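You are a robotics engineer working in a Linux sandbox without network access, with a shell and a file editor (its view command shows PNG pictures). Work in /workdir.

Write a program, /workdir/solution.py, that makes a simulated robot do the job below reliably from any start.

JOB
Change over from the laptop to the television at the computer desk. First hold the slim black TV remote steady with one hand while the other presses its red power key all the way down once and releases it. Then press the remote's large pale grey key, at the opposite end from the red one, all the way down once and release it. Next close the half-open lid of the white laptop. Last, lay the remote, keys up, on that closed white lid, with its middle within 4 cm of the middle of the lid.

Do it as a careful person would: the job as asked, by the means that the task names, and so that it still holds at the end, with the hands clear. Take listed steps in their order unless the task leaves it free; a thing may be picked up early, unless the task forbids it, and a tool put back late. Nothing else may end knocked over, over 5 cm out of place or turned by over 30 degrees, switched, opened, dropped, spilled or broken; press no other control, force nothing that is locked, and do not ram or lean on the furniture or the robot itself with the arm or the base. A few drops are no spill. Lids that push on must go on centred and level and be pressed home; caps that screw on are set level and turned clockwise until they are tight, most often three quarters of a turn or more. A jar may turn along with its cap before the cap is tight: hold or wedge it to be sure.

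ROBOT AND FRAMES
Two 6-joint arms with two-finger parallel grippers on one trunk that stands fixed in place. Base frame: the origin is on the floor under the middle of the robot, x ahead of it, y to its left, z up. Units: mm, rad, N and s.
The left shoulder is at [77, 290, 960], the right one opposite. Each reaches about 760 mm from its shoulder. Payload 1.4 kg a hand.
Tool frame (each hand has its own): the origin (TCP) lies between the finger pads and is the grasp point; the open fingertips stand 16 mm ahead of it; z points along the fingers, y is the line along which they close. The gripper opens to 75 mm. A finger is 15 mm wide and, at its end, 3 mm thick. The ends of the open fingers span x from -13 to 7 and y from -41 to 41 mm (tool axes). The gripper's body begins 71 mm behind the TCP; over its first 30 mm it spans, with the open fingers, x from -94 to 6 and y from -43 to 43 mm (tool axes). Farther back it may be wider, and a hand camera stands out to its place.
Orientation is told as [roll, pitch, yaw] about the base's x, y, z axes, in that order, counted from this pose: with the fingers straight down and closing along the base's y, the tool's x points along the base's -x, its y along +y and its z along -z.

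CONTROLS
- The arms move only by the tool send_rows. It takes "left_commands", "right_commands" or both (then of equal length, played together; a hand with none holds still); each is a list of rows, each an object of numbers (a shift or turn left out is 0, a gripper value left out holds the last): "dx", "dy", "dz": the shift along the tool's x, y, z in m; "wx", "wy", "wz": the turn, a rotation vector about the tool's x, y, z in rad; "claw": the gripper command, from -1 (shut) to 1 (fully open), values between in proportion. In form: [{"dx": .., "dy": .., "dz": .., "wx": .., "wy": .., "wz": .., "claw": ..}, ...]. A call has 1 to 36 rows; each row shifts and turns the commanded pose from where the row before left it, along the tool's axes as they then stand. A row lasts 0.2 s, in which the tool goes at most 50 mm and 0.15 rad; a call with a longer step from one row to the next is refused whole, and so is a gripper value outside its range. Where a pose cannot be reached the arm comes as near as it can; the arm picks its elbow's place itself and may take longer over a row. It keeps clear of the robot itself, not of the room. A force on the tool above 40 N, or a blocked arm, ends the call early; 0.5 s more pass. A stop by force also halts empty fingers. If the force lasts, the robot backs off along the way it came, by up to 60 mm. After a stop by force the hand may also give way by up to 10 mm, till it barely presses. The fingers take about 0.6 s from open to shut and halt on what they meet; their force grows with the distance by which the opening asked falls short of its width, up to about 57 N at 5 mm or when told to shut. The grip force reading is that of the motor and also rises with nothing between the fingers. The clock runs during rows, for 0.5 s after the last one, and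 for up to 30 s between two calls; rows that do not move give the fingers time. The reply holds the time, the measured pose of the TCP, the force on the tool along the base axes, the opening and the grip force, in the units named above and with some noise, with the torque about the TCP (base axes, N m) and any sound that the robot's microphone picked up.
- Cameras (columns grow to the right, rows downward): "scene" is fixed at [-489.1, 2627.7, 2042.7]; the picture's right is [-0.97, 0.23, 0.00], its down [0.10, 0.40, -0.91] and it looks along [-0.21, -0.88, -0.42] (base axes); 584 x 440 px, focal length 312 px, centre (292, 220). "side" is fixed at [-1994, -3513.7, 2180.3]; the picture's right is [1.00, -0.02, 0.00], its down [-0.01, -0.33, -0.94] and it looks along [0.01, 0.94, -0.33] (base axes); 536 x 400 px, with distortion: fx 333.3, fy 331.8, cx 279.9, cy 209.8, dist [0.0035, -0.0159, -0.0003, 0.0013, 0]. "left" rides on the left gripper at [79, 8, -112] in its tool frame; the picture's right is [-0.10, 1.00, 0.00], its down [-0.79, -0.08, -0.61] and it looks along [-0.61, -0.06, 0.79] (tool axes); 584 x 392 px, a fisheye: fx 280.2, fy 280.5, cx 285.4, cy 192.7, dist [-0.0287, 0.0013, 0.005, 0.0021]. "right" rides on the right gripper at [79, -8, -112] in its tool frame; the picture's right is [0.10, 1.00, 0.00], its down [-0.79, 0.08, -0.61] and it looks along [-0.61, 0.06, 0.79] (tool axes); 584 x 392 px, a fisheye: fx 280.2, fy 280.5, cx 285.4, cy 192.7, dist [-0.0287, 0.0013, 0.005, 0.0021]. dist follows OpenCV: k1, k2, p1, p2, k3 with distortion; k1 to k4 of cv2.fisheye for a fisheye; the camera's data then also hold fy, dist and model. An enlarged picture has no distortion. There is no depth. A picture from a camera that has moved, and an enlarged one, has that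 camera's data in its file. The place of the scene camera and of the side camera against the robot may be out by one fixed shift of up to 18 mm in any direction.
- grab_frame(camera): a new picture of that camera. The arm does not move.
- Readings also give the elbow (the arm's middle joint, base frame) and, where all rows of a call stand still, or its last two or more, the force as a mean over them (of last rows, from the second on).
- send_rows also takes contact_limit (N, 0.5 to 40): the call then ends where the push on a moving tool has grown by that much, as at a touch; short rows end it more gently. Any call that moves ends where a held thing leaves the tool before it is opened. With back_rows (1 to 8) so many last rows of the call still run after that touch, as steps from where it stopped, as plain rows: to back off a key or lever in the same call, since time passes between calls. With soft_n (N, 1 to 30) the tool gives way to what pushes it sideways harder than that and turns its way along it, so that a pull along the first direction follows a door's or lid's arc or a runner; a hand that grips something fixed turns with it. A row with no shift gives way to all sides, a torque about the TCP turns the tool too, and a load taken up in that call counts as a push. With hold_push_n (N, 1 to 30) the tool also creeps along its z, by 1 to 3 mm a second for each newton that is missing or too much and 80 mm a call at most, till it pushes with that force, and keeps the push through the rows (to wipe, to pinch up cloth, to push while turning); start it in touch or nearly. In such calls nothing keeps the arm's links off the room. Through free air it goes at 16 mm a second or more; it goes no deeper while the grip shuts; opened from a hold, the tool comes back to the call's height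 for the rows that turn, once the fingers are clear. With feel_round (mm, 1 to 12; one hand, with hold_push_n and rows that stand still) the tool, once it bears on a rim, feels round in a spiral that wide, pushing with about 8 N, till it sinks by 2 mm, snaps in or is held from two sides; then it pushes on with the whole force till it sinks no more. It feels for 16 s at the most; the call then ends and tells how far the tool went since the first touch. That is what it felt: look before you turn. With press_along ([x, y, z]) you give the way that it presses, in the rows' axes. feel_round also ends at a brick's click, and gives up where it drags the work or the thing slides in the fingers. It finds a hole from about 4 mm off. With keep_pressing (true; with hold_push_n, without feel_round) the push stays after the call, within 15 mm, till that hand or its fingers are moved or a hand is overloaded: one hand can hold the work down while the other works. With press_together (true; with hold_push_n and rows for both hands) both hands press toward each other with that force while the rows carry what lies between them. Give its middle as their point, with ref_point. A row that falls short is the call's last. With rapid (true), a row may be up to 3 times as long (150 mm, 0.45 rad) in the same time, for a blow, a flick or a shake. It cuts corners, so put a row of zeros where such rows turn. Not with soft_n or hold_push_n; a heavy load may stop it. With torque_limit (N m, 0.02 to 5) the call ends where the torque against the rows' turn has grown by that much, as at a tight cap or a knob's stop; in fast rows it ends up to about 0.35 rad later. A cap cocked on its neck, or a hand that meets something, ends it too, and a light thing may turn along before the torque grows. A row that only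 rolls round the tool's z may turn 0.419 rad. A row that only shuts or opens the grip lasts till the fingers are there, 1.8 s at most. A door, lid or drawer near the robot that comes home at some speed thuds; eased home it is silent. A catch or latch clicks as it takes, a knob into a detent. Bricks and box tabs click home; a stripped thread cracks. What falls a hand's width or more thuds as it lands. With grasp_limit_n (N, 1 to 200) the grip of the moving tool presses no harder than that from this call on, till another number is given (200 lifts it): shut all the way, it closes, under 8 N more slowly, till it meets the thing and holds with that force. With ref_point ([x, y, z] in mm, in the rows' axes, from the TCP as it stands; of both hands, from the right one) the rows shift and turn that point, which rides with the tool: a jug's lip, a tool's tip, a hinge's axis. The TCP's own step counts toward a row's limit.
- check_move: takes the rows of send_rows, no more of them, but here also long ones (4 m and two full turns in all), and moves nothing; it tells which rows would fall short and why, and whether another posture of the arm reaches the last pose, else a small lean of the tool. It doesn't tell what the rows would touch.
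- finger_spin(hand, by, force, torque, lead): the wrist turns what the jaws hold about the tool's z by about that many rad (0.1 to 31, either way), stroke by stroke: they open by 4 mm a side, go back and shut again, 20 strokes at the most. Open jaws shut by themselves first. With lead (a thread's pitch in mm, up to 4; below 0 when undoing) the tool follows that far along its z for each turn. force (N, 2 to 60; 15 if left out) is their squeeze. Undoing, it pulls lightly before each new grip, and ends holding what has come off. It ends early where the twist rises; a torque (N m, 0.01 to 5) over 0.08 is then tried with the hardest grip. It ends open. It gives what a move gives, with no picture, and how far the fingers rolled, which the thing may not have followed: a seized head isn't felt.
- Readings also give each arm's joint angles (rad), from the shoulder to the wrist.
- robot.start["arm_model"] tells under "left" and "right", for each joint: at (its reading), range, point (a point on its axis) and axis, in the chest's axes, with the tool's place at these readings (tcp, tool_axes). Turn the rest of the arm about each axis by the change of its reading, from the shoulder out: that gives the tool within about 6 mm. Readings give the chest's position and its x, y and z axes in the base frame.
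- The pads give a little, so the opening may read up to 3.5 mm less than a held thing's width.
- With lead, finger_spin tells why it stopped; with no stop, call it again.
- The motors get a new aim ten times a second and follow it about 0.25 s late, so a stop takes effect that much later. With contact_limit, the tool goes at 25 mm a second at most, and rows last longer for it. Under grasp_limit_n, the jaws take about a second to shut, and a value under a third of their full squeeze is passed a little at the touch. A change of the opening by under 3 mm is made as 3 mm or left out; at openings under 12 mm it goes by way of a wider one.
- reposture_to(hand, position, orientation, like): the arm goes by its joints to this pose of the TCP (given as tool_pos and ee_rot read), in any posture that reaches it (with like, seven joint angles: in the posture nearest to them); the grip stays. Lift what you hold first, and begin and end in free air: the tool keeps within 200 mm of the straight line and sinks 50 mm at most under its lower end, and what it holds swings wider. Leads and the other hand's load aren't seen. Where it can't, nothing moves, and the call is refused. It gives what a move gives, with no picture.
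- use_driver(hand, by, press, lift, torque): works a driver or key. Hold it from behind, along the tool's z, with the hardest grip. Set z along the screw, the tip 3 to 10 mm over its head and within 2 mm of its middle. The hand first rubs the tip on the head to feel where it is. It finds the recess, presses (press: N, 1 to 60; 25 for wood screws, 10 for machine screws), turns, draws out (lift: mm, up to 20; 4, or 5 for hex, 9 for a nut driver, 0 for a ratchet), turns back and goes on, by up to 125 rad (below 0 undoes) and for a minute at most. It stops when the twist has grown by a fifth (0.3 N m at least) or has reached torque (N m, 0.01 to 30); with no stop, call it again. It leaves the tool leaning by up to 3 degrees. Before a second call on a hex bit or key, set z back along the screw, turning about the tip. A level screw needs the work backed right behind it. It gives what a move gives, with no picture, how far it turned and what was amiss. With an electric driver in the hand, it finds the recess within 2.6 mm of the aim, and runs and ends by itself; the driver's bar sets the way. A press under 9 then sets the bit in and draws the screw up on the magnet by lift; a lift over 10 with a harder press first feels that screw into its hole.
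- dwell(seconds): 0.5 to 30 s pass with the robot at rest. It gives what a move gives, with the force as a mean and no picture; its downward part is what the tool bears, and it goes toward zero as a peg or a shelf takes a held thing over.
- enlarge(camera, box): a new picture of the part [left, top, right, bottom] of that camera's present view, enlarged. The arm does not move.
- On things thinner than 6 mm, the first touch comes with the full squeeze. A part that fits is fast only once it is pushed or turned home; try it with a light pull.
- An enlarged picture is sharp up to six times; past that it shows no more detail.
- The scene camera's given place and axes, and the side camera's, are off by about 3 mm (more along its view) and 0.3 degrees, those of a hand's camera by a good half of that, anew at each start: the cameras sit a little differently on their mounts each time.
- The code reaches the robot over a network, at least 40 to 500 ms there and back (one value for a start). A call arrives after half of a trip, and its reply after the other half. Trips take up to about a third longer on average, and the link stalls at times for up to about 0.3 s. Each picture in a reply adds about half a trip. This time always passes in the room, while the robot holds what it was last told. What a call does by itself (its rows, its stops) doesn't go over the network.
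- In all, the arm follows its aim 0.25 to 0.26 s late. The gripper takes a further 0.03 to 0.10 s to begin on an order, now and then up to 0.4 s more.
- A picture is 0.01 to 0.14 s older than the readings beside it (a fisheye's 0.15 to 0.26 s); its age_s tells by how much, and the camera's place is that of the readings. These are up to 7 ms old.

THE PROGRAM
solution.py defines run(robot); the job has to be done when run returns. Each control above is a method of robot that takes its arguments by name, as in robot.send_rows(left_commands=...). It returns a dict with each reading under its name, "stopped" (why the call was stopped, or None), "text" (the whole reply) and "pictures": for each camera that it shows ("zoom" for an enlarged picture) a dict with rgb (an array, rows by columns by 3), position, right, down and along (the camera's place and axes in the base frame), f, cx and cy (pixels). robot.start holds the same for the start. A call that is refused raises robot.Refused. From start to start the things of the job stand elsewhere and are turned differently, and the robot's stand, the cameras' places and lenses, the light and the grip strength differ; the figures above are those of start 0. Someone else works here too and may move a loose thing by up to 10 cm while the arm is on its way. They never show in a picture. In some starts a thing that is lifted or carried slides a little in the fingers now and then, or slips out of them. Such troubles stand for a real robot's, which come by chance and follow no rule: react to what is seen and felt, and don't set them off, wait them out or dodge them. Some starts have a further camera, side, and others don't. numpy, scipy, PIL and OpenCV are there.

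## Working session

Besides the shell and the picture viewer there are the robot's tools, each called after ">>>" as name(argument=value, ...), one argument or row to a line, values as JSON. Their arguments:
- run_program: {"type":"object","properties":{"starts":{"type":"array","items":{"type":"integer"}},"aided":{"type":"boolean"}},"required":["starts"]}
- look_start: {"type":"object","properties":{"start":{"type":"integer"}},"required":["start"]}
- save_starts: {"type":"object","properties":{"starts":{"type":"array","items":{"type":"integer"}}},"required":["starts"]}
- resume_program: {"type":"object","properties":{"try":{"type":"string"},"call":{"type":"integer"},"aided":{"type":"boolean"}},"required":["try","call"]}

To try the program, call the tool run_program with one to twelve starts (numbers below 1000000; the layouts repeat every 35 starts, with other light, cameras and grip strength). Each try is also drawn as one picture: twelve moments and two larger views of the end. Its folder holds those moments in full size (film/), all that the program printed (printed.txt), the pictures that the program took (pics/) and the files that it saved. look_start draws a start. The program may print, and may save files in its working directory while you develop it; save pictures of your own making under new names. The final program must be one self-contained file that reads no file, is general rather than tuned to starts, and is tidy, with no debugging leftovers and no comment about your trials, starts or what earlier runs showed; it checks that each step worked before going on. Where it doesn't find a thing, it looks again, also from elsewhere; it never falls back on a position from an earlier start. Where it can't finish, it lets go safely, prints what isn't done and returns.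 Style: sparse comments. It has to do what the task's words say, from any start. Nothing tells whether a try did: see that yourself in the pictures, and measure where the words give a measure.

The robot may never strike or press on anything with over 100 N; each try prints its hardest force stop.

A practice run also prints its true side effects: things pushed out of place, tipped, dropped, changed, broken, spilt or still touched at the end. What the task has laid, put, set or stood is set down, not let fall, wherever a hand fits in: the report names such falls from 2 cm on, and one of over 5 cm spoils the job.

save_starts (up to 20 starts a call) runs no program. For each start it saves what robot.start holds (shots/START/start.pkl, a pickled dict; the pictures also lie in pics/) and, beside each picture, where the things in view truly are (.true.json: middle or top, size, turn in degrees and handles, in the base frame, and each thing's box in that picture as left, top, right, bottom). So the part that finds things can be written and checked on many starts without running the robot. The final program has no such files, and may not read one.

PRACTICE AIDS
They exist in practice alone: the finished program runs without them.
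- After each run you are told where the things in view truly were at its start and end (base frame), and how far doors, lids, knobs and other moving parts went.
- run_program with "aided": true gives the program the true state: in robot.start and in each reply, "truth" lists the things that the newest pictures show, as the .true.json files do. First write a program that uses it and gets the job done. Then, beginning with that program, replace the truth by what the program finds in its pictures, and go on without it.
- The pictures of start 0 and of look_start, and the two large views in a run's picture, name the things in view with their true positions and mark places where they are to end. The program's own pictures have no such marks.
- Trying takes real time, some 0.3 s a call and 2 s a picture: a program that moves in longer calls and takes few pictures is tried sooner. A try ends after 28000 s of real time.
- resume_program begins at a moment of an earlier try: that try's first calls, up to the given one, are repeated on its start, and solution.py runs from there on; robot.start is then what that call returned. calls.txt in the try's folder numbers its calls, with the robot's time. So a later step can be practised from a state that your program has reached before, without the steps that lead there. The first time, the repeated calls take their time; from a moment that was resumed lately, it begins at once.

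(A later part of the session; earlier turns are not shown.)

```bash
cd /workdir && cat dev/job.py
```

```text
THICK, WIDTH, OPEN = 18.0, 38.0, 60.0
STAGES = (65, 28, 0)
REMOTE_BALLS = np.stack(grid(np.linspace(-64, 64, 7), (-10.0, 10.0), [-9.0]), -1)
CROSS = np.array([(1.0, 0, 0), (-1, 0, 0), (0, 1, 0), (0, -1, 0)])
HALF_OPEN, AJAR, SHUT = (0.72, 0.88), (0.3, 1.2), (0.0, 0.0)


def grip_poses(along, tilts, flips):
    """Tool poses in the remote's frame that take it by its long sides."""
    s, tilt, flip = grid(along, np.radians(tilts), flips)
    R = tool_axes(flip, tilt)
    return np.c_[s, 0 * s, 5 * np.abs(np.sin(tilt)) - 16] - R @ TIP, R


def pick(poses, index):
    return poses[0][index], poses[1][index]


def compose(origin, axes, p, R):
    return origin + (axes @ p[..., None])[..., 0], axes @ R


GRIPS = grip_poses((-45, -25, 0, 25, 45), (-20, -10, 0, 12, 24, 34, 42), (0, np.pi))
GRIP_COST = 0.12 * np.abs(GRIPS[0][:, 0]) + 15 * (1 + GRIPS[1][:, 2, 2])
HOLDS = grip_poses((22, 34, 46), (-20, -12, 0, 15, 28, 40), (0, np.pi))


class Job:
    def __init__(self, robot):
        self.rig = Rig(robot)
        self.remote = self.laptop = self.mat = self.holder = None
        self.trained, self.misses = set(), 0

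    def whim(self, shape=None):
        """Noise for the ranking of plans, so that after a miss another one is tried."""
        return min(3.0 * self.misses, 12.0) * RNG.uniform(size=shape)

    def make_plan(self, planner, *args):
        """A plan with the usual margins round the arms or, where there is none, with slimmer ones."""
        for self.rig.daring in (0, 7, 14):
            if plan := planner(*args):
                return plan
        raise Unfinished('there is no room for the hands at the remote')

    # Seeing

    def note_remote(self, origin, axes):
        self.remote = origin, axes
        self.rig.boxes['remote'] = origin - 7.5 * axes[:, 2], axes, np.array([73.5, 19.0, 10.5])

    def note_laptop(self, laptop):
        self.laptop = laptop
        self.rig.boxes.update(base=laptop.base_box(), lid=laptop.lid_box())

    def surface(self, place):
        """Height of what a thing at this place lies on."""
        if self.laptop and self.laptop.covers(place):
            return LID_TOP if self.laptop.shut() else BASE_TOP
        return MAT_TOP

    def spot_remote(self, hand, near):
        view = self.rig.zoom(hand, near + 85 * CROSS)
        pose = remote_pose(view, near[2])
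        self.rig.robot.note('spot', hand=hand, pose=pose)
        return pose and (view, *pose)

    def see_remote(self, hand, near=None):
        """Looks for the lying remote where it is expected, and notes its pose if it is there."""
        seen = self.spot_remote(hand, self.remote[0] if near is None else near)
        if seen:
            self.note_remote(*self.rig.learn(hand, *seen, self.surface(seen[1]) + THICK))
            self.trained.add(hand)
        return bool(seen)

    def scan_for_remote(self, hand):
        view = self.rig.look(hand)
        spots = [spot for _, spot in key_spots(view, MAT_TOP + THICK) if 150 < spot[0] < 850 and -550 < spot[1] < 450]
        return any(self.see_remote(hand, spot) for spot in spots[:3])

    def view_from(self, hand, target, whim=0.0):
        """Goes to where the hand's camera has the target in its free part."""
        az, tilt, far = grid(np.radians(np.arange(-80, 81, 16)), (-0.15, 0.0, 0.15, 0.3, 0.45, 0.6), (330.0, 400.0))
        R = tool_axes(az, tilt)
        p = target - R @ self.rig.lens[hand].place - far[:, None] * (R @ unit([-0.27, 0, 1]))
        room = self.rig.clearance(hand, p, R, self.rig.gap(hand))
        away = np.linalg.norm(p - self.rig.pose(hand)[0], axis=1)
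        worth = np.minimum(room, 45) - 0.02 * away - 10 * np.abs(tilt - 0.2) + whim * RNG.uniform(size=len(p))
        i = np.argmax(worth - 100 * (room < 15))
        return room[i] >= 15 and self.rig.travel(hand, p[i], R[i])

    def find_remote(self, hands=('right', 'left')):
        """Finds the remote anew, from other places where need be."""
        near = self.remote[0] if self.remote else self.mat[0] + THICK * UP
        if self.remote and self.see_remote(hands[0]):
            return
        for trial in range(5):
            for hand in hands:
                target = near + min(trial, 2) * np.r_[RNG.uniform(-60, 60, 2), 0]
                if self.view_from(hand, target, 8.0 * trial) and self.scan_for_remote(hand):
                    return
                self.park(hand)
        raise Unfinished('the remote was not found')

    def look_out(self, trial=0):
        """Takes both hands, shut, high over the desk; at later trials to other places."""
        for hand in sorted(SIDE, key=lambda hand: self.rig.pose(hand)[0][2]):
            p, R = LOOKOUT[hand]
            x, y, z, turn = RNG.uniform(-1, 1, 4) * min(trial, 1)
            self.rig.travel(hand, p + (40 * x, 60 * (y + SIDE[hand] * abs(y)), 15 * abs(z)), turned(0.35 * turn) @ R)
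            if self.rig.gap(hand) > 5:
                self.rig.fingers(hand, 0)

    def find_shape(self, name, edges, low, high):
        for trial in range(5):
            self.look_out(trial)
            pose, share = find_outline(edges, [Sight(self.rig.look(hand)) for hand in SIDE], np.array(low), np.array(high))
            self.rig.robot.note('shape', name=name, pose=pose, share=share * 100)
            if share > 0.55 - 0.03 * trial:
                return pose
        raise Unfinished('the %s was not found' % name)

    def find_laptop(self, angles):
        low, high = (300, -250, -np.pi), (760, 420, np.pi)
        if self.laptop:
            last = np.r_[self.laptop.centre[:2], self.laptop.yaw]
            low, high = last - (130, 130, 0.6), last + (130, 130, 0.6)
        self.note_laptop(Laptop(*self.find_shape('laptop', laptop_edges, (*low, angles[0]), (*high, angles[1]))))

    def laptop_moved(self, hand):
        """Whether the hand's camera clearly shows the laptop at another place."""
        last, span = np.r_[self.laptop.centre[:2], self.laptop.yaw, self.laptop.angle], np.array([130, 130, 0.6, 0.05])
        pose, share = find_outline(laptop_edges, [Sight(self.rig.look(hand))], last - span, last + span)
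        self.rig.robot.note('moved', far=np.linalg.norm((pose - last)[:2]), share=100 * share)
        return share > 0.65 and np.linalg.norm((pose - last)[:2]) > 40

    def find_mat(self):
        """The mat's frame has x pointing away from the desk's front; what stands tall is at its far end and behind it."""
        x, y, yaw = self.find_shape('mat', mat_edges, (200, -450, -1.3), (850, 50, 1.3))
        self.mat = centre, axes = np.array([x, y, MAT_TOP]), turned(yaw)
        self.rig.boxes['back'] = upright_box(centre + axes @ (268, 10, 150), (200, 140, 150), yaw)
        self.rig.boxes['rear'] = upright_box(centre + axes @ (380, 0, 250), (200, 1500, 250), yaw)

    def survey(self):
        for hand in SIDE:
            self.rig.fingers(hand, 0)
            self.scan_for_remote(hand)
        self.look_out()
        for hand in SIDE:
            self.scan_for_remote(hand)
        while True:
            untrained = SIDE.keys() - self.trained
            self.find_mat()
            self.find_laptop(HALF_OPEN)
            if not untrained:
                break
            self.find_remote(sorted(untrained)[:1])
        for trial in range(3):
            self.view_from('right', self.mat[0] - 30 * self.mat[1][:, 0], 15.0 * trial)
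            self.find_remote()
            box = mouse_box(Sight(self.rig.look('right')), self.mat, self.rig.boxes['remote'])
            if box:
                self.rig.boxes['mouse'] = box
                break
        self.rig.robot.note('boxes', mat=self.mat, boxes=dict(self.rig.boxes))

    # Taking, carrying and setting down

    def park(self, hand):
        if np.linalg.norm(self.rig.pose(hand)[0] - REST[hand][0]) > 40 and not self.rig.travel(hand, *REST[hand]):
            self.rig.rise(hand, 60)
            self.rig.travel(hand, *REST[hand])

    def close_in(self, hand, pose, heights, gap):
        """Comes down in stages over a tool pose in the remote's frame, looking before each; False if the remote has moved."""
        rig, planned = self.rig, self.remote

        def over(height):
            p, R = compose(self.remote[0], turned(heading(self.remote[1])), *pose)
            return p + height * UP, R

        if not rig.travel(hand, *over(heights[0])):
            return False
        if abs(rig.gap(hand) - gap) > 4:
            rig.fingers(hand, gap)
        for stages in (heights[1:], heights[2:]):
            for height in stages:
                if not self.see_remote(hand):
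                    break
                if np.abs(np.r_[self.remote[0] - planned[0], 110 * wrap(heading(self.remote[1]) - heading(planned[1]))]).max() > 22:
                    return False
                miss = rig.move(hand, *over(height), step=9.0)
            else:
                return miss < 8
            rig.move(hand, *over(heights[0]))
        return False

    def grip_room(self, hand, origin, axes, grips):
        p, R = compose(origin, axes, *grips)
        room = self.rig.clearance(hand, p, R, OPEN, touch=('desk', 'base', 'lid'), skip=('remote',), partner=False)
        if not self.laptop.covers(origin):
            tips = p[..., None, :] + (TIP + OPEN / 2 * CROSS[2:]) @ np.swapaxes(R, -1, -2)
            room = np.minimum(room, box_distance(tips, self.rig.boxes['base']).min(-1) * 2 - 5)
        return np.where(arm_ik(hand, p + STAGES[0] * UP, R)[1] > 6, room, -100)

    def grasp(self, hand, grip):
        """Takes the lying remote, and gives the grip as it is seen then; None if the remote is not in the fingers."""
        self.park(other(hand))
        if self.close_in(hand, grip, STAGES, OPEN):
            self.holder = hand
            self.rig.fingers(hand, 0)
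            return self.in_hand(hand, grip)
        return None

    def holding(self):
        return self.holder is not None and 30 < self.rig.gap(self.holder) < 44

    def release(self, hand):
        if self.holder:
            self.rig.fingers(hand, OPEN)
            self.holder = None
        self.rig.rise(hand, 70)

    def in_hand(self, hand, grip):
        """The tool's pose in the held remote's frame, as seen now; None if the remote has left the fingers."""
        p, R = self.rig.pose(hand)
        self.note_remote(*compose(p, R, -grip[1].T @ grip[0], grip[1].T))
        if not self.holding():
            return None
        seen = self.spot_remote(hand, self.remote[0])
        if seen:
            self.note_remote(*seen[1:])
        origin, axes = self.remote
        return axes.T @ (p - origin), axes.T @ R

    def free_round(self, balls):
        """Distance of points to what stands higher than the remote lies."""
        low = ('desk', 'remote', 'base', 'lid') if self.laptop.shut() else ('desk', 'remote')
        return np.min([box_distance(balls, box) for name, box in self.rig.boxes.items() if name not in low], axis=0)

    def carry_room(self, hand, states, grip):
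        """Free room round arm and held remote; a state is the remote's x, y, z and heading."""
        origin, axes = states[..., :3], turned(states[..., 3])
        room = self.rig.clearance(hand, *compose(origin, axes, *grip), WIDTH, touch=('desk', 'base', 'lid'), skip=('remote',))
        return np.minimum(room, self.free_round(origin[..., None, :] + REMOTE_BALLS @ np.swapaxes(axes, -1, -2)).min(-1) - 10)

    def carry(self, hand, grip, place, turn):
        """Lifts the held remote a little, takes it to a place, turning it by so much, and sets it down; True if it got there."""
        origin, axes = self.remote
        floor = self.surface(place)
        height = max(self.surface(origin), floor) + THICK + (20 if floor > MAT_TOP else 16)
        start, goal = np.r_[origin[:2], height, heading(axes)], np.r_[place[:2], height, heading(axes) + turn]

        def detours(via, trial):
            return via + RNG.normal(0, 1, via.shape) * (10 + 4 * trial) * (1, 1, 0, 0.012)

        path = find_route(start, goal, lambda states: self.carry_room(hand, states, grip), (1, 1, 1, 150), detours)
        if path is None:
            return False
        for leg in [start[None]] + np.array_split(path, 1 + len(path) // 6):
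            done = self.rig.follow(hand, joints(hand, *compose(leg[:, :3], turned(leg[:, 3]), *grip)))
            grip = self.in_hand(hand, grip)
            if grip is None:
                self.rig.expect_remote(*self.remote)
                return False
            if not done or arm_balls(hand, *compose(goal[:3], turned(goal[3]), *grip), 0)[2] < 0:
                self.set_down(hand, grip, self.remote[0], heading(self.remote[1]))
                return False
        return self.set_down(hand, grip, goal, goal[3])

    def set_down(self, hand, grip, place, facing):
        """Lowers the held remote till it bears on what is under it; True if it is still in the fingers."""
        rig = self.rig
        p, R = compose(np.r_[place[:2], self.surface(place) + THICK], turned(facing), *grip)
        rig.move(hand, p + 8 * UP, R, within=5.0, step=8.0)
        rig.nudge(hand, (np.clip(p[2] - rig.pose(hand)[0][2], -15, 0) * UP, 0))
        push = 0.0
        while push < 6:
            before, push = rig.tip(hand)[2], push + 1.2
            rig.nudge(hand, (-2 * UP, 1.2))
            self.rig.robot.note('set', at=rig.pose(hand)[0] - p, push=push)
            if before - rig.tip(hand)[2] < 2 and rig.pose(hand)[0][2] < p[2] + 7:
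                break
        rig.nudge(hand, (0, -push))
        grip = self.in_hand(hand, grip)
        rig.expect_remote(*self.remote)
        return grip is not None

    def plan_carry(self, origin, facing, place, wanted=None):
        """Worth, hand, grip and turn of the best way to take a remote lying so to a place."""
        goal = np.r_[place[:2], self.surface(place) + THICK]
        turns = (wanted or 0.0) + np.radians(np.arange(-360, 361, 12.0))
        turns = turns[np.abs(turns) < 3.8]
        effort = np.abs(turns) + (0 if wanted is None else 20 * np.sqrt(np.abs(wrap(turns - wanted))))
        best = 0.0, None, None, 0.0
        for hand in SIDE:
            worth = np.minimum(self.grip_room(hand, origin, turned(facing), GRIPS), 30)
            usable = np.flatnonzero(worth > 0)
            if not len(usable):
                continue
            grips = pick(GRIPS, usable)
            worth = np.minimum(worth[usable], self.grip_room(hand, goal, turned(facing + turns)[:, None], grips))
            for t in (0.25, 0.5, 0.75, 1.0):
                p, R = compose(origin + t * (goal - origin) + 30 * UP, turned(facing + t * turns)[:, None], *grips)
                worth = np.where(arm_balls(hand, p, R, WIDTH)[2] > 0.05, worth, 0)
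            worth = np.where(worth > 0, worth + 30 - GRIP_COST[usable] - effort[:, None] + self.whim(len(usable)), 0)
            i, j = np.unravel_index(worth.argmax(), worth.shape)
            if worth[i, j] > best[0]:
                best = worth[i, j], hand, pick(grips, j), turns[i]
        return best

    # The keys

    def press_poses(self, hand, key, partner):
        """Tool poses with the shut fingertips on a key, the room round them, and their cost."""
        origin, axes = self.remote
        az, tilt, roll = grid(np.radians(np.arange(-70, 71, 20)), np.radians((8, 18, 28, 38)), np.radians(np.arange(-120, 121, 30)))
        target = origin + axes @ key
        out = target[:2] - (60, 300 * SIDE[hand])
        R = tool_axes(az + math.atan2(out[1], out[0]), tilt, roll)
        p = target + 2 * UP - R @ TIP
        room = self.rig.clearance(hand, p, R, 0.0, touch=('desk', 'remote'), partner=partner)
        keys = (origin + SMALL_KEYS @ axes.T - p[:, None] - 20 * UP) @ R
        sight = past_fingers(self.rig.lens[hand].project(keys)).mean(-1)
        steep = (p + R @ self.rig.lens[hand].place - target)[:, 2] / 150
        # A slanting finger slides on the key, and a stretched arm moves in jerks that make it bounce.
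        shaky = 60 * tilt ** 2 + 0.09 * max(np.linalg.norm(out) - 400, 0)
        return p, R, room, 25 * np.maximum(0.8 - sight, 0) + 60 * np.maximum(0.5 - steep, 0) + shaky

    def hold_worths(self, holder, origin, axes, least, need):
        """For each hold on a remote lying so, how well the other hand gets at the red key; 0 where it cannot."""
        holds = np.minimum(self.grip_room(holder, origin, axes, HOLDS) + 12, 36)
        usable = np.flatnonzero(holds > max(least - 65, need))
        worths = np.zeros(len(holds))
        if len(usable):
            lying = self.remote
            self.note_remote(origin, axes)
            p, R, room, cost = self.press_poses(other(holder), RED_KEY, partner=False)
            self.note_remote(*lying)
            top = np.argsort(cost - np.minimum(room, 36))[:60]
            room = np.minimum(holds[usable], room[top, None])
            theirs, their_radii, _ = arm_balls(holder, *compose(origin, axes, *pick(HOLDS, usable)), WIDTH)
            for lift in (0, 40):
                ours, radii, _ = arm_balls(other(holder), p[top] + lift * UP, R[top], 0.0)
                gaps = cdist(ours.reshape(-1, 3), theirs.reshape(-1, 3)).reshape(*ours.shape[:2], *theirs.shape[:2])
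                room = np.minimum(room, ((gaps - their_radii).min(-1) - radii[:, None]).min(1))
            worths[usable] = np.where(room > need, room + 65 - cost[top, None], 0).max(0)
        return worths

    def spots_on_mat(self):
        """Free places at the front of the mat, with the remote's axes there."""
        centre, mat_axes = self.mat
        x, y, facings = grid((-180, -150, -120), (-60, -20, 20, 60, 95), np.radians(np.arange(-170, 180, 20)))
        for place, axes in zip(centre + np.c_[x, y, 0 * x + THICK] @ mat_axes.T, turned(facings)):
            balls = place + REMOTE_BALLS @ axes.T
            if self.free_round(balls).min() >= 25 and (np.abs((balls - centre) @ mat_axes)[:, :2] < MAT_HALF - 12).all():
                yield place, axes

    def plan_hold(self, reluctance):
        """Hand, grip, where to move the remote first (or None), and whether that grip is the hold for the red key."""
        now, facing = self.remote[0], heading(self.remote[1])
        best, plan, direct = 0, None, {}
        for holder in SIDE:
            direct[holder] = self.grip_room(holder, now, turned(facing), HOLDS) >= 12
            worths = self.hold_worths(holder, now, turned(facing), best, 12) - self.whim(len(HOLDS[0]))
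            if worths.max() > best:
                best, plan = worths.max(), (holder, pick(HOLDS, worths.argmax()), None, True)
        for (place, axes), holder in itertools.product(self.spots_on_mat(), SIDE):
            turn = wrap(heading(axes) - facing)
            effort = 0.015 * np.linalg.norm(place - now) + 1.5 * abs(turn)
            if effort < 0.5:
                continue
            effort += reluctance
            worths = self.hold_worths(holder, place, axes, best + effort, 18) - effort - 3 * ~direct[holder] - self.whim(len(HOLDS[0]))
            worth, hold = worths.max(), worths.argmax()
            if worth <= best:
                continue
            if direct[holder][hold]:
                best, plan = worth, (holder, pick(HOLDS, hold), (place, turn), True)
                continue
            ease, hand, grip, reached = self.plan_carry(now, facing, place, turn)
            rest = wrap(turn - reached)
            worth -= 0.2 * max(40 - ease, 0) + 10 * (abs(rest) > 0.1)
            if ease <= 0 or worth <= best:
                continue
            if abs(rest) <= 0.1 or abs(wrap(rest - self.plan_carry(place, facing + reached, place, rest)[3])) <= 0.1:
                best, plan = worth, (hand, grip, (place, reached), False)
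        self.rig.robot.note('plan', score=best, plan=plan, daring=self.rig.daring)
        return plan

    def hold_remote(self):
        """Gets the remote into one hand, lying where the other can get at the red key; gives the holding hand."""
        moves = 0
        for _ in range(14):
            hand, grip, shift, keep = self.make_plan(self.plan_hold, 4 + 4 * min(moves, 3))
            grip = self.grasp(hand, grip)
            placed = grip and (not shift or self.carry(hand, grip, *shift))
            if placed and keep:
                return hand
            moves, self.misses = moves + bool(placed), self.misses + (not placed)
            self.release(hand)
            self.find_remote((hand, other(hand)))
        raise Unfinished('the remote could not be taken hold of')

    def press(self, hand, key):
        """Presses a key to its stop in one stroke and lets it up; True if it clicked."""
        rig, (origin, axes) = self.rig, self.remote
        if rig.gap(hand) > 4:
            rig.fingers(hand, 0)
        p, R, room, cost = self.press_poses(hand, key, partner=True)
        room = np.minimum(room, rig.clearance(hand, p + 45 * UP, R, 0.0))
        i = np.argmax(np.minimum(room, 30) - cost + self.whim(len(p)) - 100 * (room < 6))
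        self.rig.robot.note('press', room=room[i], cost=cost[i], tilt=np.degrees(np.arccos(-R[i][2, 2])), reach=np.linalg.norm(p[i][:2] - (60, 300 * SIDE[hand])))
        # The fingertips' lowest edge is what meets the key.
        R = turned(-heading(axes)) @ R[i]
        pose = key - R @ (TIP + np.clip(-30 * R[2], -1, 1) * (5, 0.5, 0)), R
        before = rig.clicks
        if room[i] >= 6 and self.close_in(hand, pose, (45, 26, 16), 0.0) and (self.holding() or key is GREY_KEY):
            target = self.remote[0] + turned(heading(self.remote[1])) @ pose[0]
            slant = np.clip(3 * np.hypot(*R[:2, 2]) - 0.5, 0, 1)
            for _ in range(36):
                off = rig.pose(hand)[0] - target
                self.rig.robot.note('down', at=off @ self.remote[1], clicks=rig.clicks)
                if rig.clicks > before or off[2] < -13:
                    break
                if off[2] > 5:
                    rig.nudge(hand, (np.r_[-0.5 * off[:2], -2.0], 0))
                else:
                    rig.nudge(hand, (np.r_[-0.3 * slant * off[:2], 0.7 * slant - 2], 0.11 * slant))
            if rig.clicks > before:
                rig.nudge(hand, *[(0, 0.5)] * 8, pace=15.0)
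                self.rig.robot.note('down+', at=(rig.pose(hand)[0] - target) @ self.remote[1], clicks=rig.clicks)
                rig.nudge(hand, (4 * UP, -4), (25 * UP, 0), pace=15.0)
        rig.rise(hand, 30)
        self.rig.robot.note('up', clicks=rig.clicks)
        if rig.clicks > before + 1:
            print('The %s key bounced: it clicked %d times.' % ('red' if key is RED_KEY else 'grey', rig.clicks - before))
        self.misses = 0 if rig.clicks > before else self.misses + 1
        return rig.clicks > before

    def press_red(self):
        for _ in range(5):
            holder = self.hold_remote()
            pressed = self.press(other(holder), RED_KEY)
            self.park(other(holder))
            self.release(holder)
            self.rig.daring = 0
            if pressed:
                return
            self.find_remote()
        raise Unfinished('the red key did not click')

    def press_grey(self):
        for _ in range(6):
            self.find_remote()
            worth = {}
            for hand in SIDE:
                _, _, room, cost = self.press_poses(hand, GREY_KEY, partner=False)
                worth[hand] = (np.minimum(room, 30) - cost).max() + self.whim()
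            hand = max(worth, key=worth.get)
            self.park(other(hand))
            if self.press(hand, GREY_KEY):
                return
        raise Unfinished('the grey key did not click')

    # The laptop

    def plan_lid(self, hand):
        """Worth, radius, place along the hinge and tool axes for pushing the lid down."""
        rig, laptop = self.rig, self.laptop
        u, r, az, tilt, roll = grid(np.arange(-100, 101, 50), (135, 165), np.radians(np.arange(-60, 61, 30)),
                                    np.radians((0, 15, 30, 42)), np.radians((-90, -45, 0, 45, 90)))
        R = tool_axes(az + math.atan2(laptop.centre[1] - 300 * SIDE[hand], laptop.centre[0] - 60), tilt, roll)
        room = rig.clearance(hand, laptop.on_lid(r, u, laptop.angle, 45) - R @ TIP, R, 0.0, partner=False)
        for angle in np.linspace(0, laptop.angle, 4):
            rig.boxes['lid'] = laptop.lid_box(angle)
            p = laptop.on_lid(r, u, angle) - R @ TIP
            room = np.minimum(room, rig.clearance(hand, p, R, 0.0, touch=('lid', 'base', 'desk'), partner=False))
        rig.boxes['lid'] = laptop.lid_box()
        worth = np.minimum(room, 35) - 0.05 * np.abs(u) + 0.15 * (r - 165) - 8 * tilt - np.abs(roll) - np.abs(az) + self.whim(len(u))
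        i = worth.argmax()
        return worth[i], r[i], u[i], R[i]

    def push_lid(self):
        """Takes the lid down with the shut fingertips and eases it home; True if they stopped at the shut lid's height."""
        rig, laptop = self.rig, self.laptop
        plans = {hand: self.plan_lid(hand) for hand in SIDE}
        hand = max(plans, key=lambda hand: plans[hand][0] + 8 * (hand == 'left'))
        worth, r, u, R = plans[hand]
        self.rig.robot.note('lid', hand=hand, worth=worth, u=u, r=r)
        self.park(other(hand))
        over = laptop.on_lid(r, u, laptop.angle, 45) - R @ TIP
        if worth < -10 or not rig.travel(hand, over, R):
            return False
        if self.misses < 2 and self.laptop_moved(other(hand)):
            rig.rise(hand, 80)
            return False
        angles = np.r_[np.arange(laptop.angle, 0.16, -0.04), np.arange(0.16, 0.07, -0.008)]
        tips = np.r_[laptop.on_lid(r, u, laptop.angle, np.arange(37, 0, -8)), laptop.on_lid(r, u, angles)]
        home, free = False, rig.follow(hand, joints(hand, tips - R @ TIP, R), free=False)
        for _ in range(8 * free):
            before = rig.tip(hand)[2]
            rig.nudge(hand, *[(-0.45 * UP, 0)] * 24)
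            height = rig.tip(hand)[2] - LID_TOP
            self.rig.robot.note('lidleg', height=height, at=(rig.tip(hand) - laptop.on_lid(r, u, 0.0)) @ laptop.axes, f=rig.reading[hand + '_force'])
            home = before - rig.tip(hand)[2] < 2 and abs(height - 2) < 10
            if home or height < -8:
                break
        rig.rise(hand, 40)
        rig.glide(hand, over, R, step=25.0)
        return home

    def close_lid(self):
        for attempt in range(5):
            self.find_laptop(AJAR if attempt else HALF_OPEN)
            before = self.laptop.centre
            if self.push_lid():
                self.find_laptop(SHUT)
                if np.linalg.norm(self.laptop.centre - before) < 35:
                    self.misses = 0
                    return
            self.misses += 1
        raise Unfinished('the lid is not shut')

    def plan_lay(self):
        """Hand, grip, place and turn; at the limit of reach the place falls short of the lid's middle."""
        (origin, axes), middle = self.remote, self.laptop.centre
        for short in (0, 12, 40, 70):
            place = middle + short * unit(np.r_[(origin - middle)[:2], 0])
            worth, hand, grip, turn = self.plan_carry(origin, heading(axes), place)
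            if worth > 30:
                break
        self.rig.robot.note('lay', hand=hand, worth=worth, short=short, turn=turn, grip=grip and grip[0])
        return (hand, grip, place, turn) if worth > 0 else None

    def lay_remote(self):
        for attempt in range(12):
            self.find_remote()
            origin, axes = self.remote
            self.rig.robot.note('off', off=np.linalg.norm((origin - self.laptop.centre)[:2]), up=axes[2, 2] * 100)
            if np.linalg.norm((origin - self.laptop.centre)[:2]) < 22 + min(attempt, 8) and axes[2, 2] > 0.99:
                return
            hand, grip, place, turn = self.make_plan(self.plan_lay)
            grip = self.grasp(hand, grip)
            placed = grip and self.carry(hand, grip, place, turn)
            self.misses += not placed
            self.release(hand)
            if placed:
                self.find_laptop(SHUT)
        raise Unfinished('the remote does not lie on the middle of the lid')

    def withdraw(self):
        """Sets down what is still held and takes both hands clear."""
        if self.holder:
            hand, (origin, axes) = self.holder, self.remote
            p, R = self.rig.pose(hand)
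            if self.holding():
                self.set_down(hand, (axes.T @ (p - origin), axes.T @ R), origin, heading(axes))
            self.release(hand)
        for hand in SIDE:
            self.park(hand)


def run(robot):
    job = Job(robot)
    steps = [('look over the desk', job.survey), ('press the red key', job.press_red),
             ('press the grey key', job.press_grey), ('close the lid', job.close_lid),
             ('lay the remote on the lid', job.lay_remote)]
    try:
        while steps:
            steps[0][1]()
            del steps[0]
    except (Unfinished, robot.Refused, ValueError) as why:
        print('Not done: %s (%s).' % (', '.join(name for name, _ in steps), why))
    try:
        job.withdraw()
    except robot.Refused as why:
        print('Not done: take the hands clear (%s).' % why)
```

```bash
cd /workdir && cat dev/base.py dev/cam.py dev/laptop.py
```

```text
import copy
import itertools
import math
import numpy as np
import cv2
from scipy.optimize import least_squares
from scipy.spatial.distance import cdist
from scipy.spatial.transform import Rotation

DOWN = np.diag([-1.0, 1.0, -1.0])


def rot(v):
    return Rotation.from_rotvec(v).as_matrix()


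def rotvec(R):
    return Rotation.from_matrix(R).as_rotvec()


def unit(v):
    v = np.asarray(v, float)
    return v / np.linalg.norm(v)


def rpy_matrix(rpy):
    return Rotation.from_euler('xyz', rpy).as_matrix() @ DOWN


def turned(angle, axis=2):
    """Rotation matrices (...,3,3) about a base axis."""
    angle = np.asarray(angle, float)
    return rot(angle.reshape(-1, 1) * np.eye(3)[axis]).reshape(angle.shape + (3, 3))


def heading(axes):
    return np.arctan2(axes[..., 1, 0], axes[..., 0, 0])


def wrap(angle):
    return (angle + np.pi) % (2 * np.pi) - np.pi


def grid(*values):
    """The columns of all combinations of the values."""
    return [column.ravel() for column in np.meshgrid(*values, indexing='ij')]


def tool_axes(az, tilt, roll=0.0):
    """Fingers leaning by tilt toward azimuth az, turned by roll about their own axis."""
    return turned(az) @ turned(-np.asarray(tilt), 1) @ DOWN @ turned(roll)


def rows_between(p0, R0, p1, R1, step, turn=0.14):
    w = rotvec(R0.T @ R1)
    n = max(1, math.ceil(np.linalg.norm(p1 - p0) / step), math.ceil(np.linalg.norm(w) / turn))
    rows = []
    for i in range(n):
        R = R0 @ rot(w * i / n)
        d = R.T @ (p1 - p0) / n / 1000
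        rows.append(dict(zip(('dx', 'dy', 'dz', 'wx', 'wy', 'wz'), map(float, (*d, *(w / n))))))
    return rows


SIDE = {'left': 1.0, 'right': -1.0}
UPPER, FORE, FORE_BEND = 264.0, math.hypot(245.0, 60.0), math.atan2(60.0, 245.0)
LINK5, HAND, CRANK = 74.0, 166.3, 44.0
LOW = np.array([-2.583, -1.536, 0.42, -1.536, -1.536, -2.059])
HIGH = np.array([2.583, 2.059, 3.054, 1.536, 1.536, 2.059])


def arm_ik(hand, p, R):
    """Joint angles, spare reach and the points shoulder, elbow, wrist, hand root for tool poses (...,3), (...,3,3)."""
    x, z = R[..., 0], R[..., 2]
    root = p - HAND * z - CRANK * x
    base = np.array([60.0, 300.0 * SIDE[hand], 960.0])
    az = np.arctan2(root[..., 1] - base[1], root[..., 0] - base[0])
    zero = np.zeros_like(az)
    out = np.stack([np.cos(az), np.sin(az), zero], -1)
    n = np.stack([-np.sin(az), np.cos(az), zero], -1)
    up = np.array([0.0, 0.0, 1.0])
    swing = np.arcsin(np.clip((z * n).sum(-1), -1, 1))
    dip = np.arctan2(-z[..., 2], (z * out).sum(-1))
    d = np.cos(dip)[..., None] * out - np.sin(dip)[..., None] * up
    wrist = root - LINK5 * d
    shoulder = base + 20.0 * out
    r, h = ((wrist - shoulder) * out).sum(-1), wrist[..., 2] - base[2]
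    far = np.hypot(r, h)
    bend = np.arccos(np.clip((far ** 2 - UPPER ** 2 - FORE ** 2) / (2 * UPPER * FORE), -1, 1))
    rise = np.arctan2(h, r) + np.arctan2(FORE * np.sin(bend), UPPER + FORE * np.cos(bend))
    elbow = shoulder + UPPER * (np.cos(rise)[..., None] * out + np.sin(rise)[..., None] * up)
    q2, q3 = np.pi / 2 - rise, bend + FORE_BEND
    x0 = np.cross(n, d)
    roll = np.arctan2((np.cross(x0, x) * z).sum(-1), (x0 * x).sum(-1))
    q = np.stack([az, q2, q3, dip - (q2 + q3 - np.pi / 2), swing, roll], -1)
    return q, UPPER + FORE - far, np.stack([shoulder, elbow, wrist, root], -2)


def hand_balls(hand, gap):
    """Balls (x, y, z, radius) in the tool frame that cover the hand; the first two are the fingertips."""
    g = gap / 2
    finger = [(0, 1, 9, 7), (-6, 4, -10, 12), (-12, 9, -36, 16), (-38, 9, -38, 16), (-64, 11, -47, 14),
              (-88, 11, -51, 13), (-12, 12, -64, 15), (-50, 12, -64, 15), (-86, 12, -66, 15)]
    balls = [(x, s * (g + y), z, r) for x, y, z, r in finger for s in (1, -1)]
    balls += [(x, y, -73, 21) for x in (-18, -50, -82) for y in (-22, 22)]
    balls += [(-88, 0, -96, 16), (-44, 0, -105, 31), (-44, 0, -135, 31), (-44, 0, -166, 32)]
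    balls += [(79, 8 * SIDE[hand], -122, 19), (50, 5 * SIDE[hand], -128, 9), (25, 0, -128, 9), (0, 0, -128, 9)]
    return np.array(balls, float)


def arm_balls(hand, p, R, gap):
    """Ball centres (...,n,3), their radii and the joints' margin (rad, below 0 where out of reach)."""
    q, spare, pts = arm_ik(hand, p, R)
    shoulder, elbow, wrist, root = (pts[..., i, :] for i in range(4))
    own = hand_balls(hand, gap)
    centres = p[..., None, :] + np.einsum('...ij,nj->...ni', R, own[:, :3])
    side = np.stack([-np.sin(q[..., 0]), np.cos(q[..., 0]), 0 * spare], -1)
    motor = root + 62.0 * np.cross((root - wrist) / LINK5, side)
    links = [motor, (wrist + root) / 2] + [wrist + t * (elbow - wrist) for t in np.linspace(0, 1, 7)]
    links += [elbow + t * (shoulder - elbow) for t in (0.25, 0.5, 0.75)]
    radii = np.r_[own[:, 3], 43.0, 33.0, [37.0] * (len(links) - 2)]
    off_axis = np.hypot(root[..., 0] - 60.0, root[..., 1] - 300.0 * SIDE[hand])
    margin = np.minimum(np.minimum(q - LOW, HIGH - q).min(-1), np.minimum(spare - 4, off_axis - 60) / 150.0)
    return np.concatenate([centres, np.stack(links, -2)], -2), radii, margin


def arm_fk(hand, q):
    az, q2, q3, q4, swing, roll = (q[..., i, None] for i in range(6))
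    zero = np.zeros_like(az)
    out = np.concatenate([np.cos(az), np.sin(az), zero], -1)
    n = np.concatenate([-np.sin(az), np.cos(az), zero], -1)
    up = np.array([0.0, 0.0, 1.0])
    fore, dip = q2 + q3 - FORE_BEND, q2 + q3 + q4 - np.pi / 2
    d = np.cos(dip) * out - np.sin(dip) * up
    root = (np.array([60.0, 300.0 * SIDE[hand], 960.0]) + LINK5 * d
            + (20.0 + UPPER * np.sin(q2) + FORE * np.sin(fore)) * out + (UPPER * np.cos(q2) + FORE * np.cos(fore)) * up)
    z = np.cos(swing) * d + np.sin(swing) * n
    x0 = np.cross(n, d)
    x = np.cos(roll) * x0 + np.sin(roll) * np.cross(z, x0)
    return root + HAND * z + CRANK * x, np.stack([x, np.cross(z, x), z], -1)


def upright_box(centre, half, yaw=0.0):
    return np.array(centre, float), turned(yaw), np.array(half, float)


def box_distance(points, box):
    """Distance to a box; a slanting one takes in all that lies under it."""
    centre, axes, half = box
    local = (points - centre) @ axes
    if axes[2, 2] < 0.9:
        top = centre[2] + abs(axes[2, 0]) * half[0]
        local = local + np.maximum(np.minimum(-local[..., 2:] / axes[2, 2], top - points[..., 2:]), 0) * axes[2]
    q = np.abs(local) - half
    return np.linalg.norm(np.maximum(q, 0), axis=-1) + np.minimum(q.max(-1), 0)


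DESK, MAT_TOP = 740.0, 742.0
RNG = np.random.default_rng(0)
LEVER = np.array([400.0, 400.0, 350.0, 240.0, 190.0, 170.0])
PLAY = np.radians([0.2, 0.7, 0.4, 0.25, 0.3, 0.3])
STIFFNESS = np.array([80.0, 80.0, 80.0, 8.0, 8.0, 8.0])
OFFSET_SPREAD = np.radians([1.2, 0.8, 1.0, 1.8, 2.5, 2.5])
TIP = np.array([0.0, 0.0, 16.0])
UP = np.array([0.0, 0.0, 1.0])
# What the robot keeps its arms out of, and how many of the balls next to the shoulder are exempt.
BODY = [(upright_box((0, 0, 430), (163, 900, 430)), 3), (upright_box((0, 0, 480), (105, 340, 480)), 3),
        (upright_box((60, 0, 900), (65, 365, 115)), 10), (upright_box((0, 0, 1300), (70, 70, 400)), 1)]
REST = {hand: (np.array([300.0, 330.0 * side, 1095.0]), tool_axes(0.1 * side, 0.48)) for hand, side in SIDE.items()}
LOOKOUT = {hand: (np.array([300.0, 190.0 * side, 1085.0]), tool_axes(-0.15 * side, 0.42)) for hand, side in SIDE.items()}


class View:
    """A picture with its camera; points are in the base frame."""

    def __init__(self, pic):
        self.rgb = np.asarray(pic['rgb'])
        self.place = np.array(pic['position'], float)
        u, _, vt = np.linalg.svd(np.array([pic['right'], pic['down'], pic['along']], float).T)
        self.axes = u @ vt
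        self.f = np.array([pic['f'], pic.get('fy', pic['f'])], float)
        self.centre = np.array([pic['cx'], pic['cy']], float) - 0.5
        self.dist = np.asarray(pic['dist'], float) if pic.get('model') == 'fisheye' else None

    def moved(self, shift, turn):
        view = copy.copy(self)
        view.place, view.axes = shift + turn @ self.place, turn @ self.axes
        return view

    def bend(self, t):
        return t * (1 + sum(k * t ** (2 * i + 2) for i, k in enumerate(self.dist)))

    def project(self, points):
        c = (points - self.place) @ self.axes
        if self.dist is None:
            return self.centre + self.f * c[..., :2] / np.maximum(c[..., 2:], 1e-3)
        r = np.hypot(c[..., 0], c[..., 1])[..., None] + 1e-9
        return self.centre + self.f * c[..., :2] / r * self.bend(np.minimum(np.arctan2(r, c[..., 2:]), 1.5))

    def rays(self, pixels):
        xy = (np.asarray(pixels, float) - self.centre) / self.f
        r = np.linalg.norm(xy, axis=-1, keepdims=True) + 1e-9
        if self.dist is None:
            t = np.arctan(r)
        else:
            t = r.copy()
            for _ in range(5):
                t += r - self.bend(t)
        return np.concatenate([xy / r * np.sin(t), np.cos(t)], -1) @ self.axes.T

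    def on_plane(self, pixels, z):
        d = self.rays(pixels)
        return self.place + d * (z - self.place[2]) / np.minimum(d[..., 2:], -1e-3)


def sample(image, uv):
    """Bilinear values of an image at pixel places (...,2); 0 outside."""
    flat = np.clip(uv, -50, 5000).astype(np.float32).reshape(-1, 2)
    n = len(flat)
    flat = np.concatenate([flat, np.zeros((-n % 1024, 2), np.float32)]).reshape(-1, 1024, 2)
    out = cv2.remap(image, flat, None, cv2.INTER_LINEAR)
    return out.reshape(-1, *image.shape[2:])[:n].reshape(uv.shape[:-1] + image.shape[2:])


def past_fingers(uv):
    """Whether a hand's camera sees the room, not its shut fingers, at pixel places (...,2)."""
    u, v = np.abs(uv[..., 0] - 285), uv[..., 1]
    return (v > 4) & (np.hypot(u, v - 192) < 275) & (v < np.minimum(145 + 1.5 * u, 270))


BASE_TOP, LID_TOP, HINGE, LID_LENGTH = 750.0, 757.0, np.array([-99.5, 0.0, 13.0]), 202.0
LAPTOP_HALF, MAT_HALF = np.array([102.5, 156.0]), np.array([220.0, 137.5])


class Laptop:
    """Its frame: origin on the desk under its middle, x from the hinge to the front."""

    def __init__(self, x, y, yaw, angle):
        self.centre, self.yaw, self.angle, self.axes = np.array([x, y, DESK]), yaw, angle, turned(yaw)

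    def shut(self):
        return self.angle == 0

    def covers(self, place):
        return (np.abs((place[:2] - self.centre[:2]) @ self.axes[:2, :2]) < LAPTOP_HALF).all()

    def on_lid(self, radius, along, angle, above=0.0):
        """Places over the lid's outer face."""
        r, u, a, d = np.broadcast_arrays(radius, along, angle, above + 4.0)
        local = np.stack([r * np.cos(a) - d * np.sin(a), u, r * np.sin(a) + d * np.cos(a)], -1)
        return self.centre + (HINGE + local) @ self.axes.T

    def base_box(self):
        return self.centre + 5 * UP, self.axes, np.r_[LAPTOP_HALF, 5.0]

    def lid_box(self, angle=None):
        angle = self.angle if angle is None else angle
        return self.on_lid(LID_LENGTH / 2, 0, angle, -3), self.axes @ turned(-angle, 1), np.r_[LAPTOP_HALF, 3.0]
```

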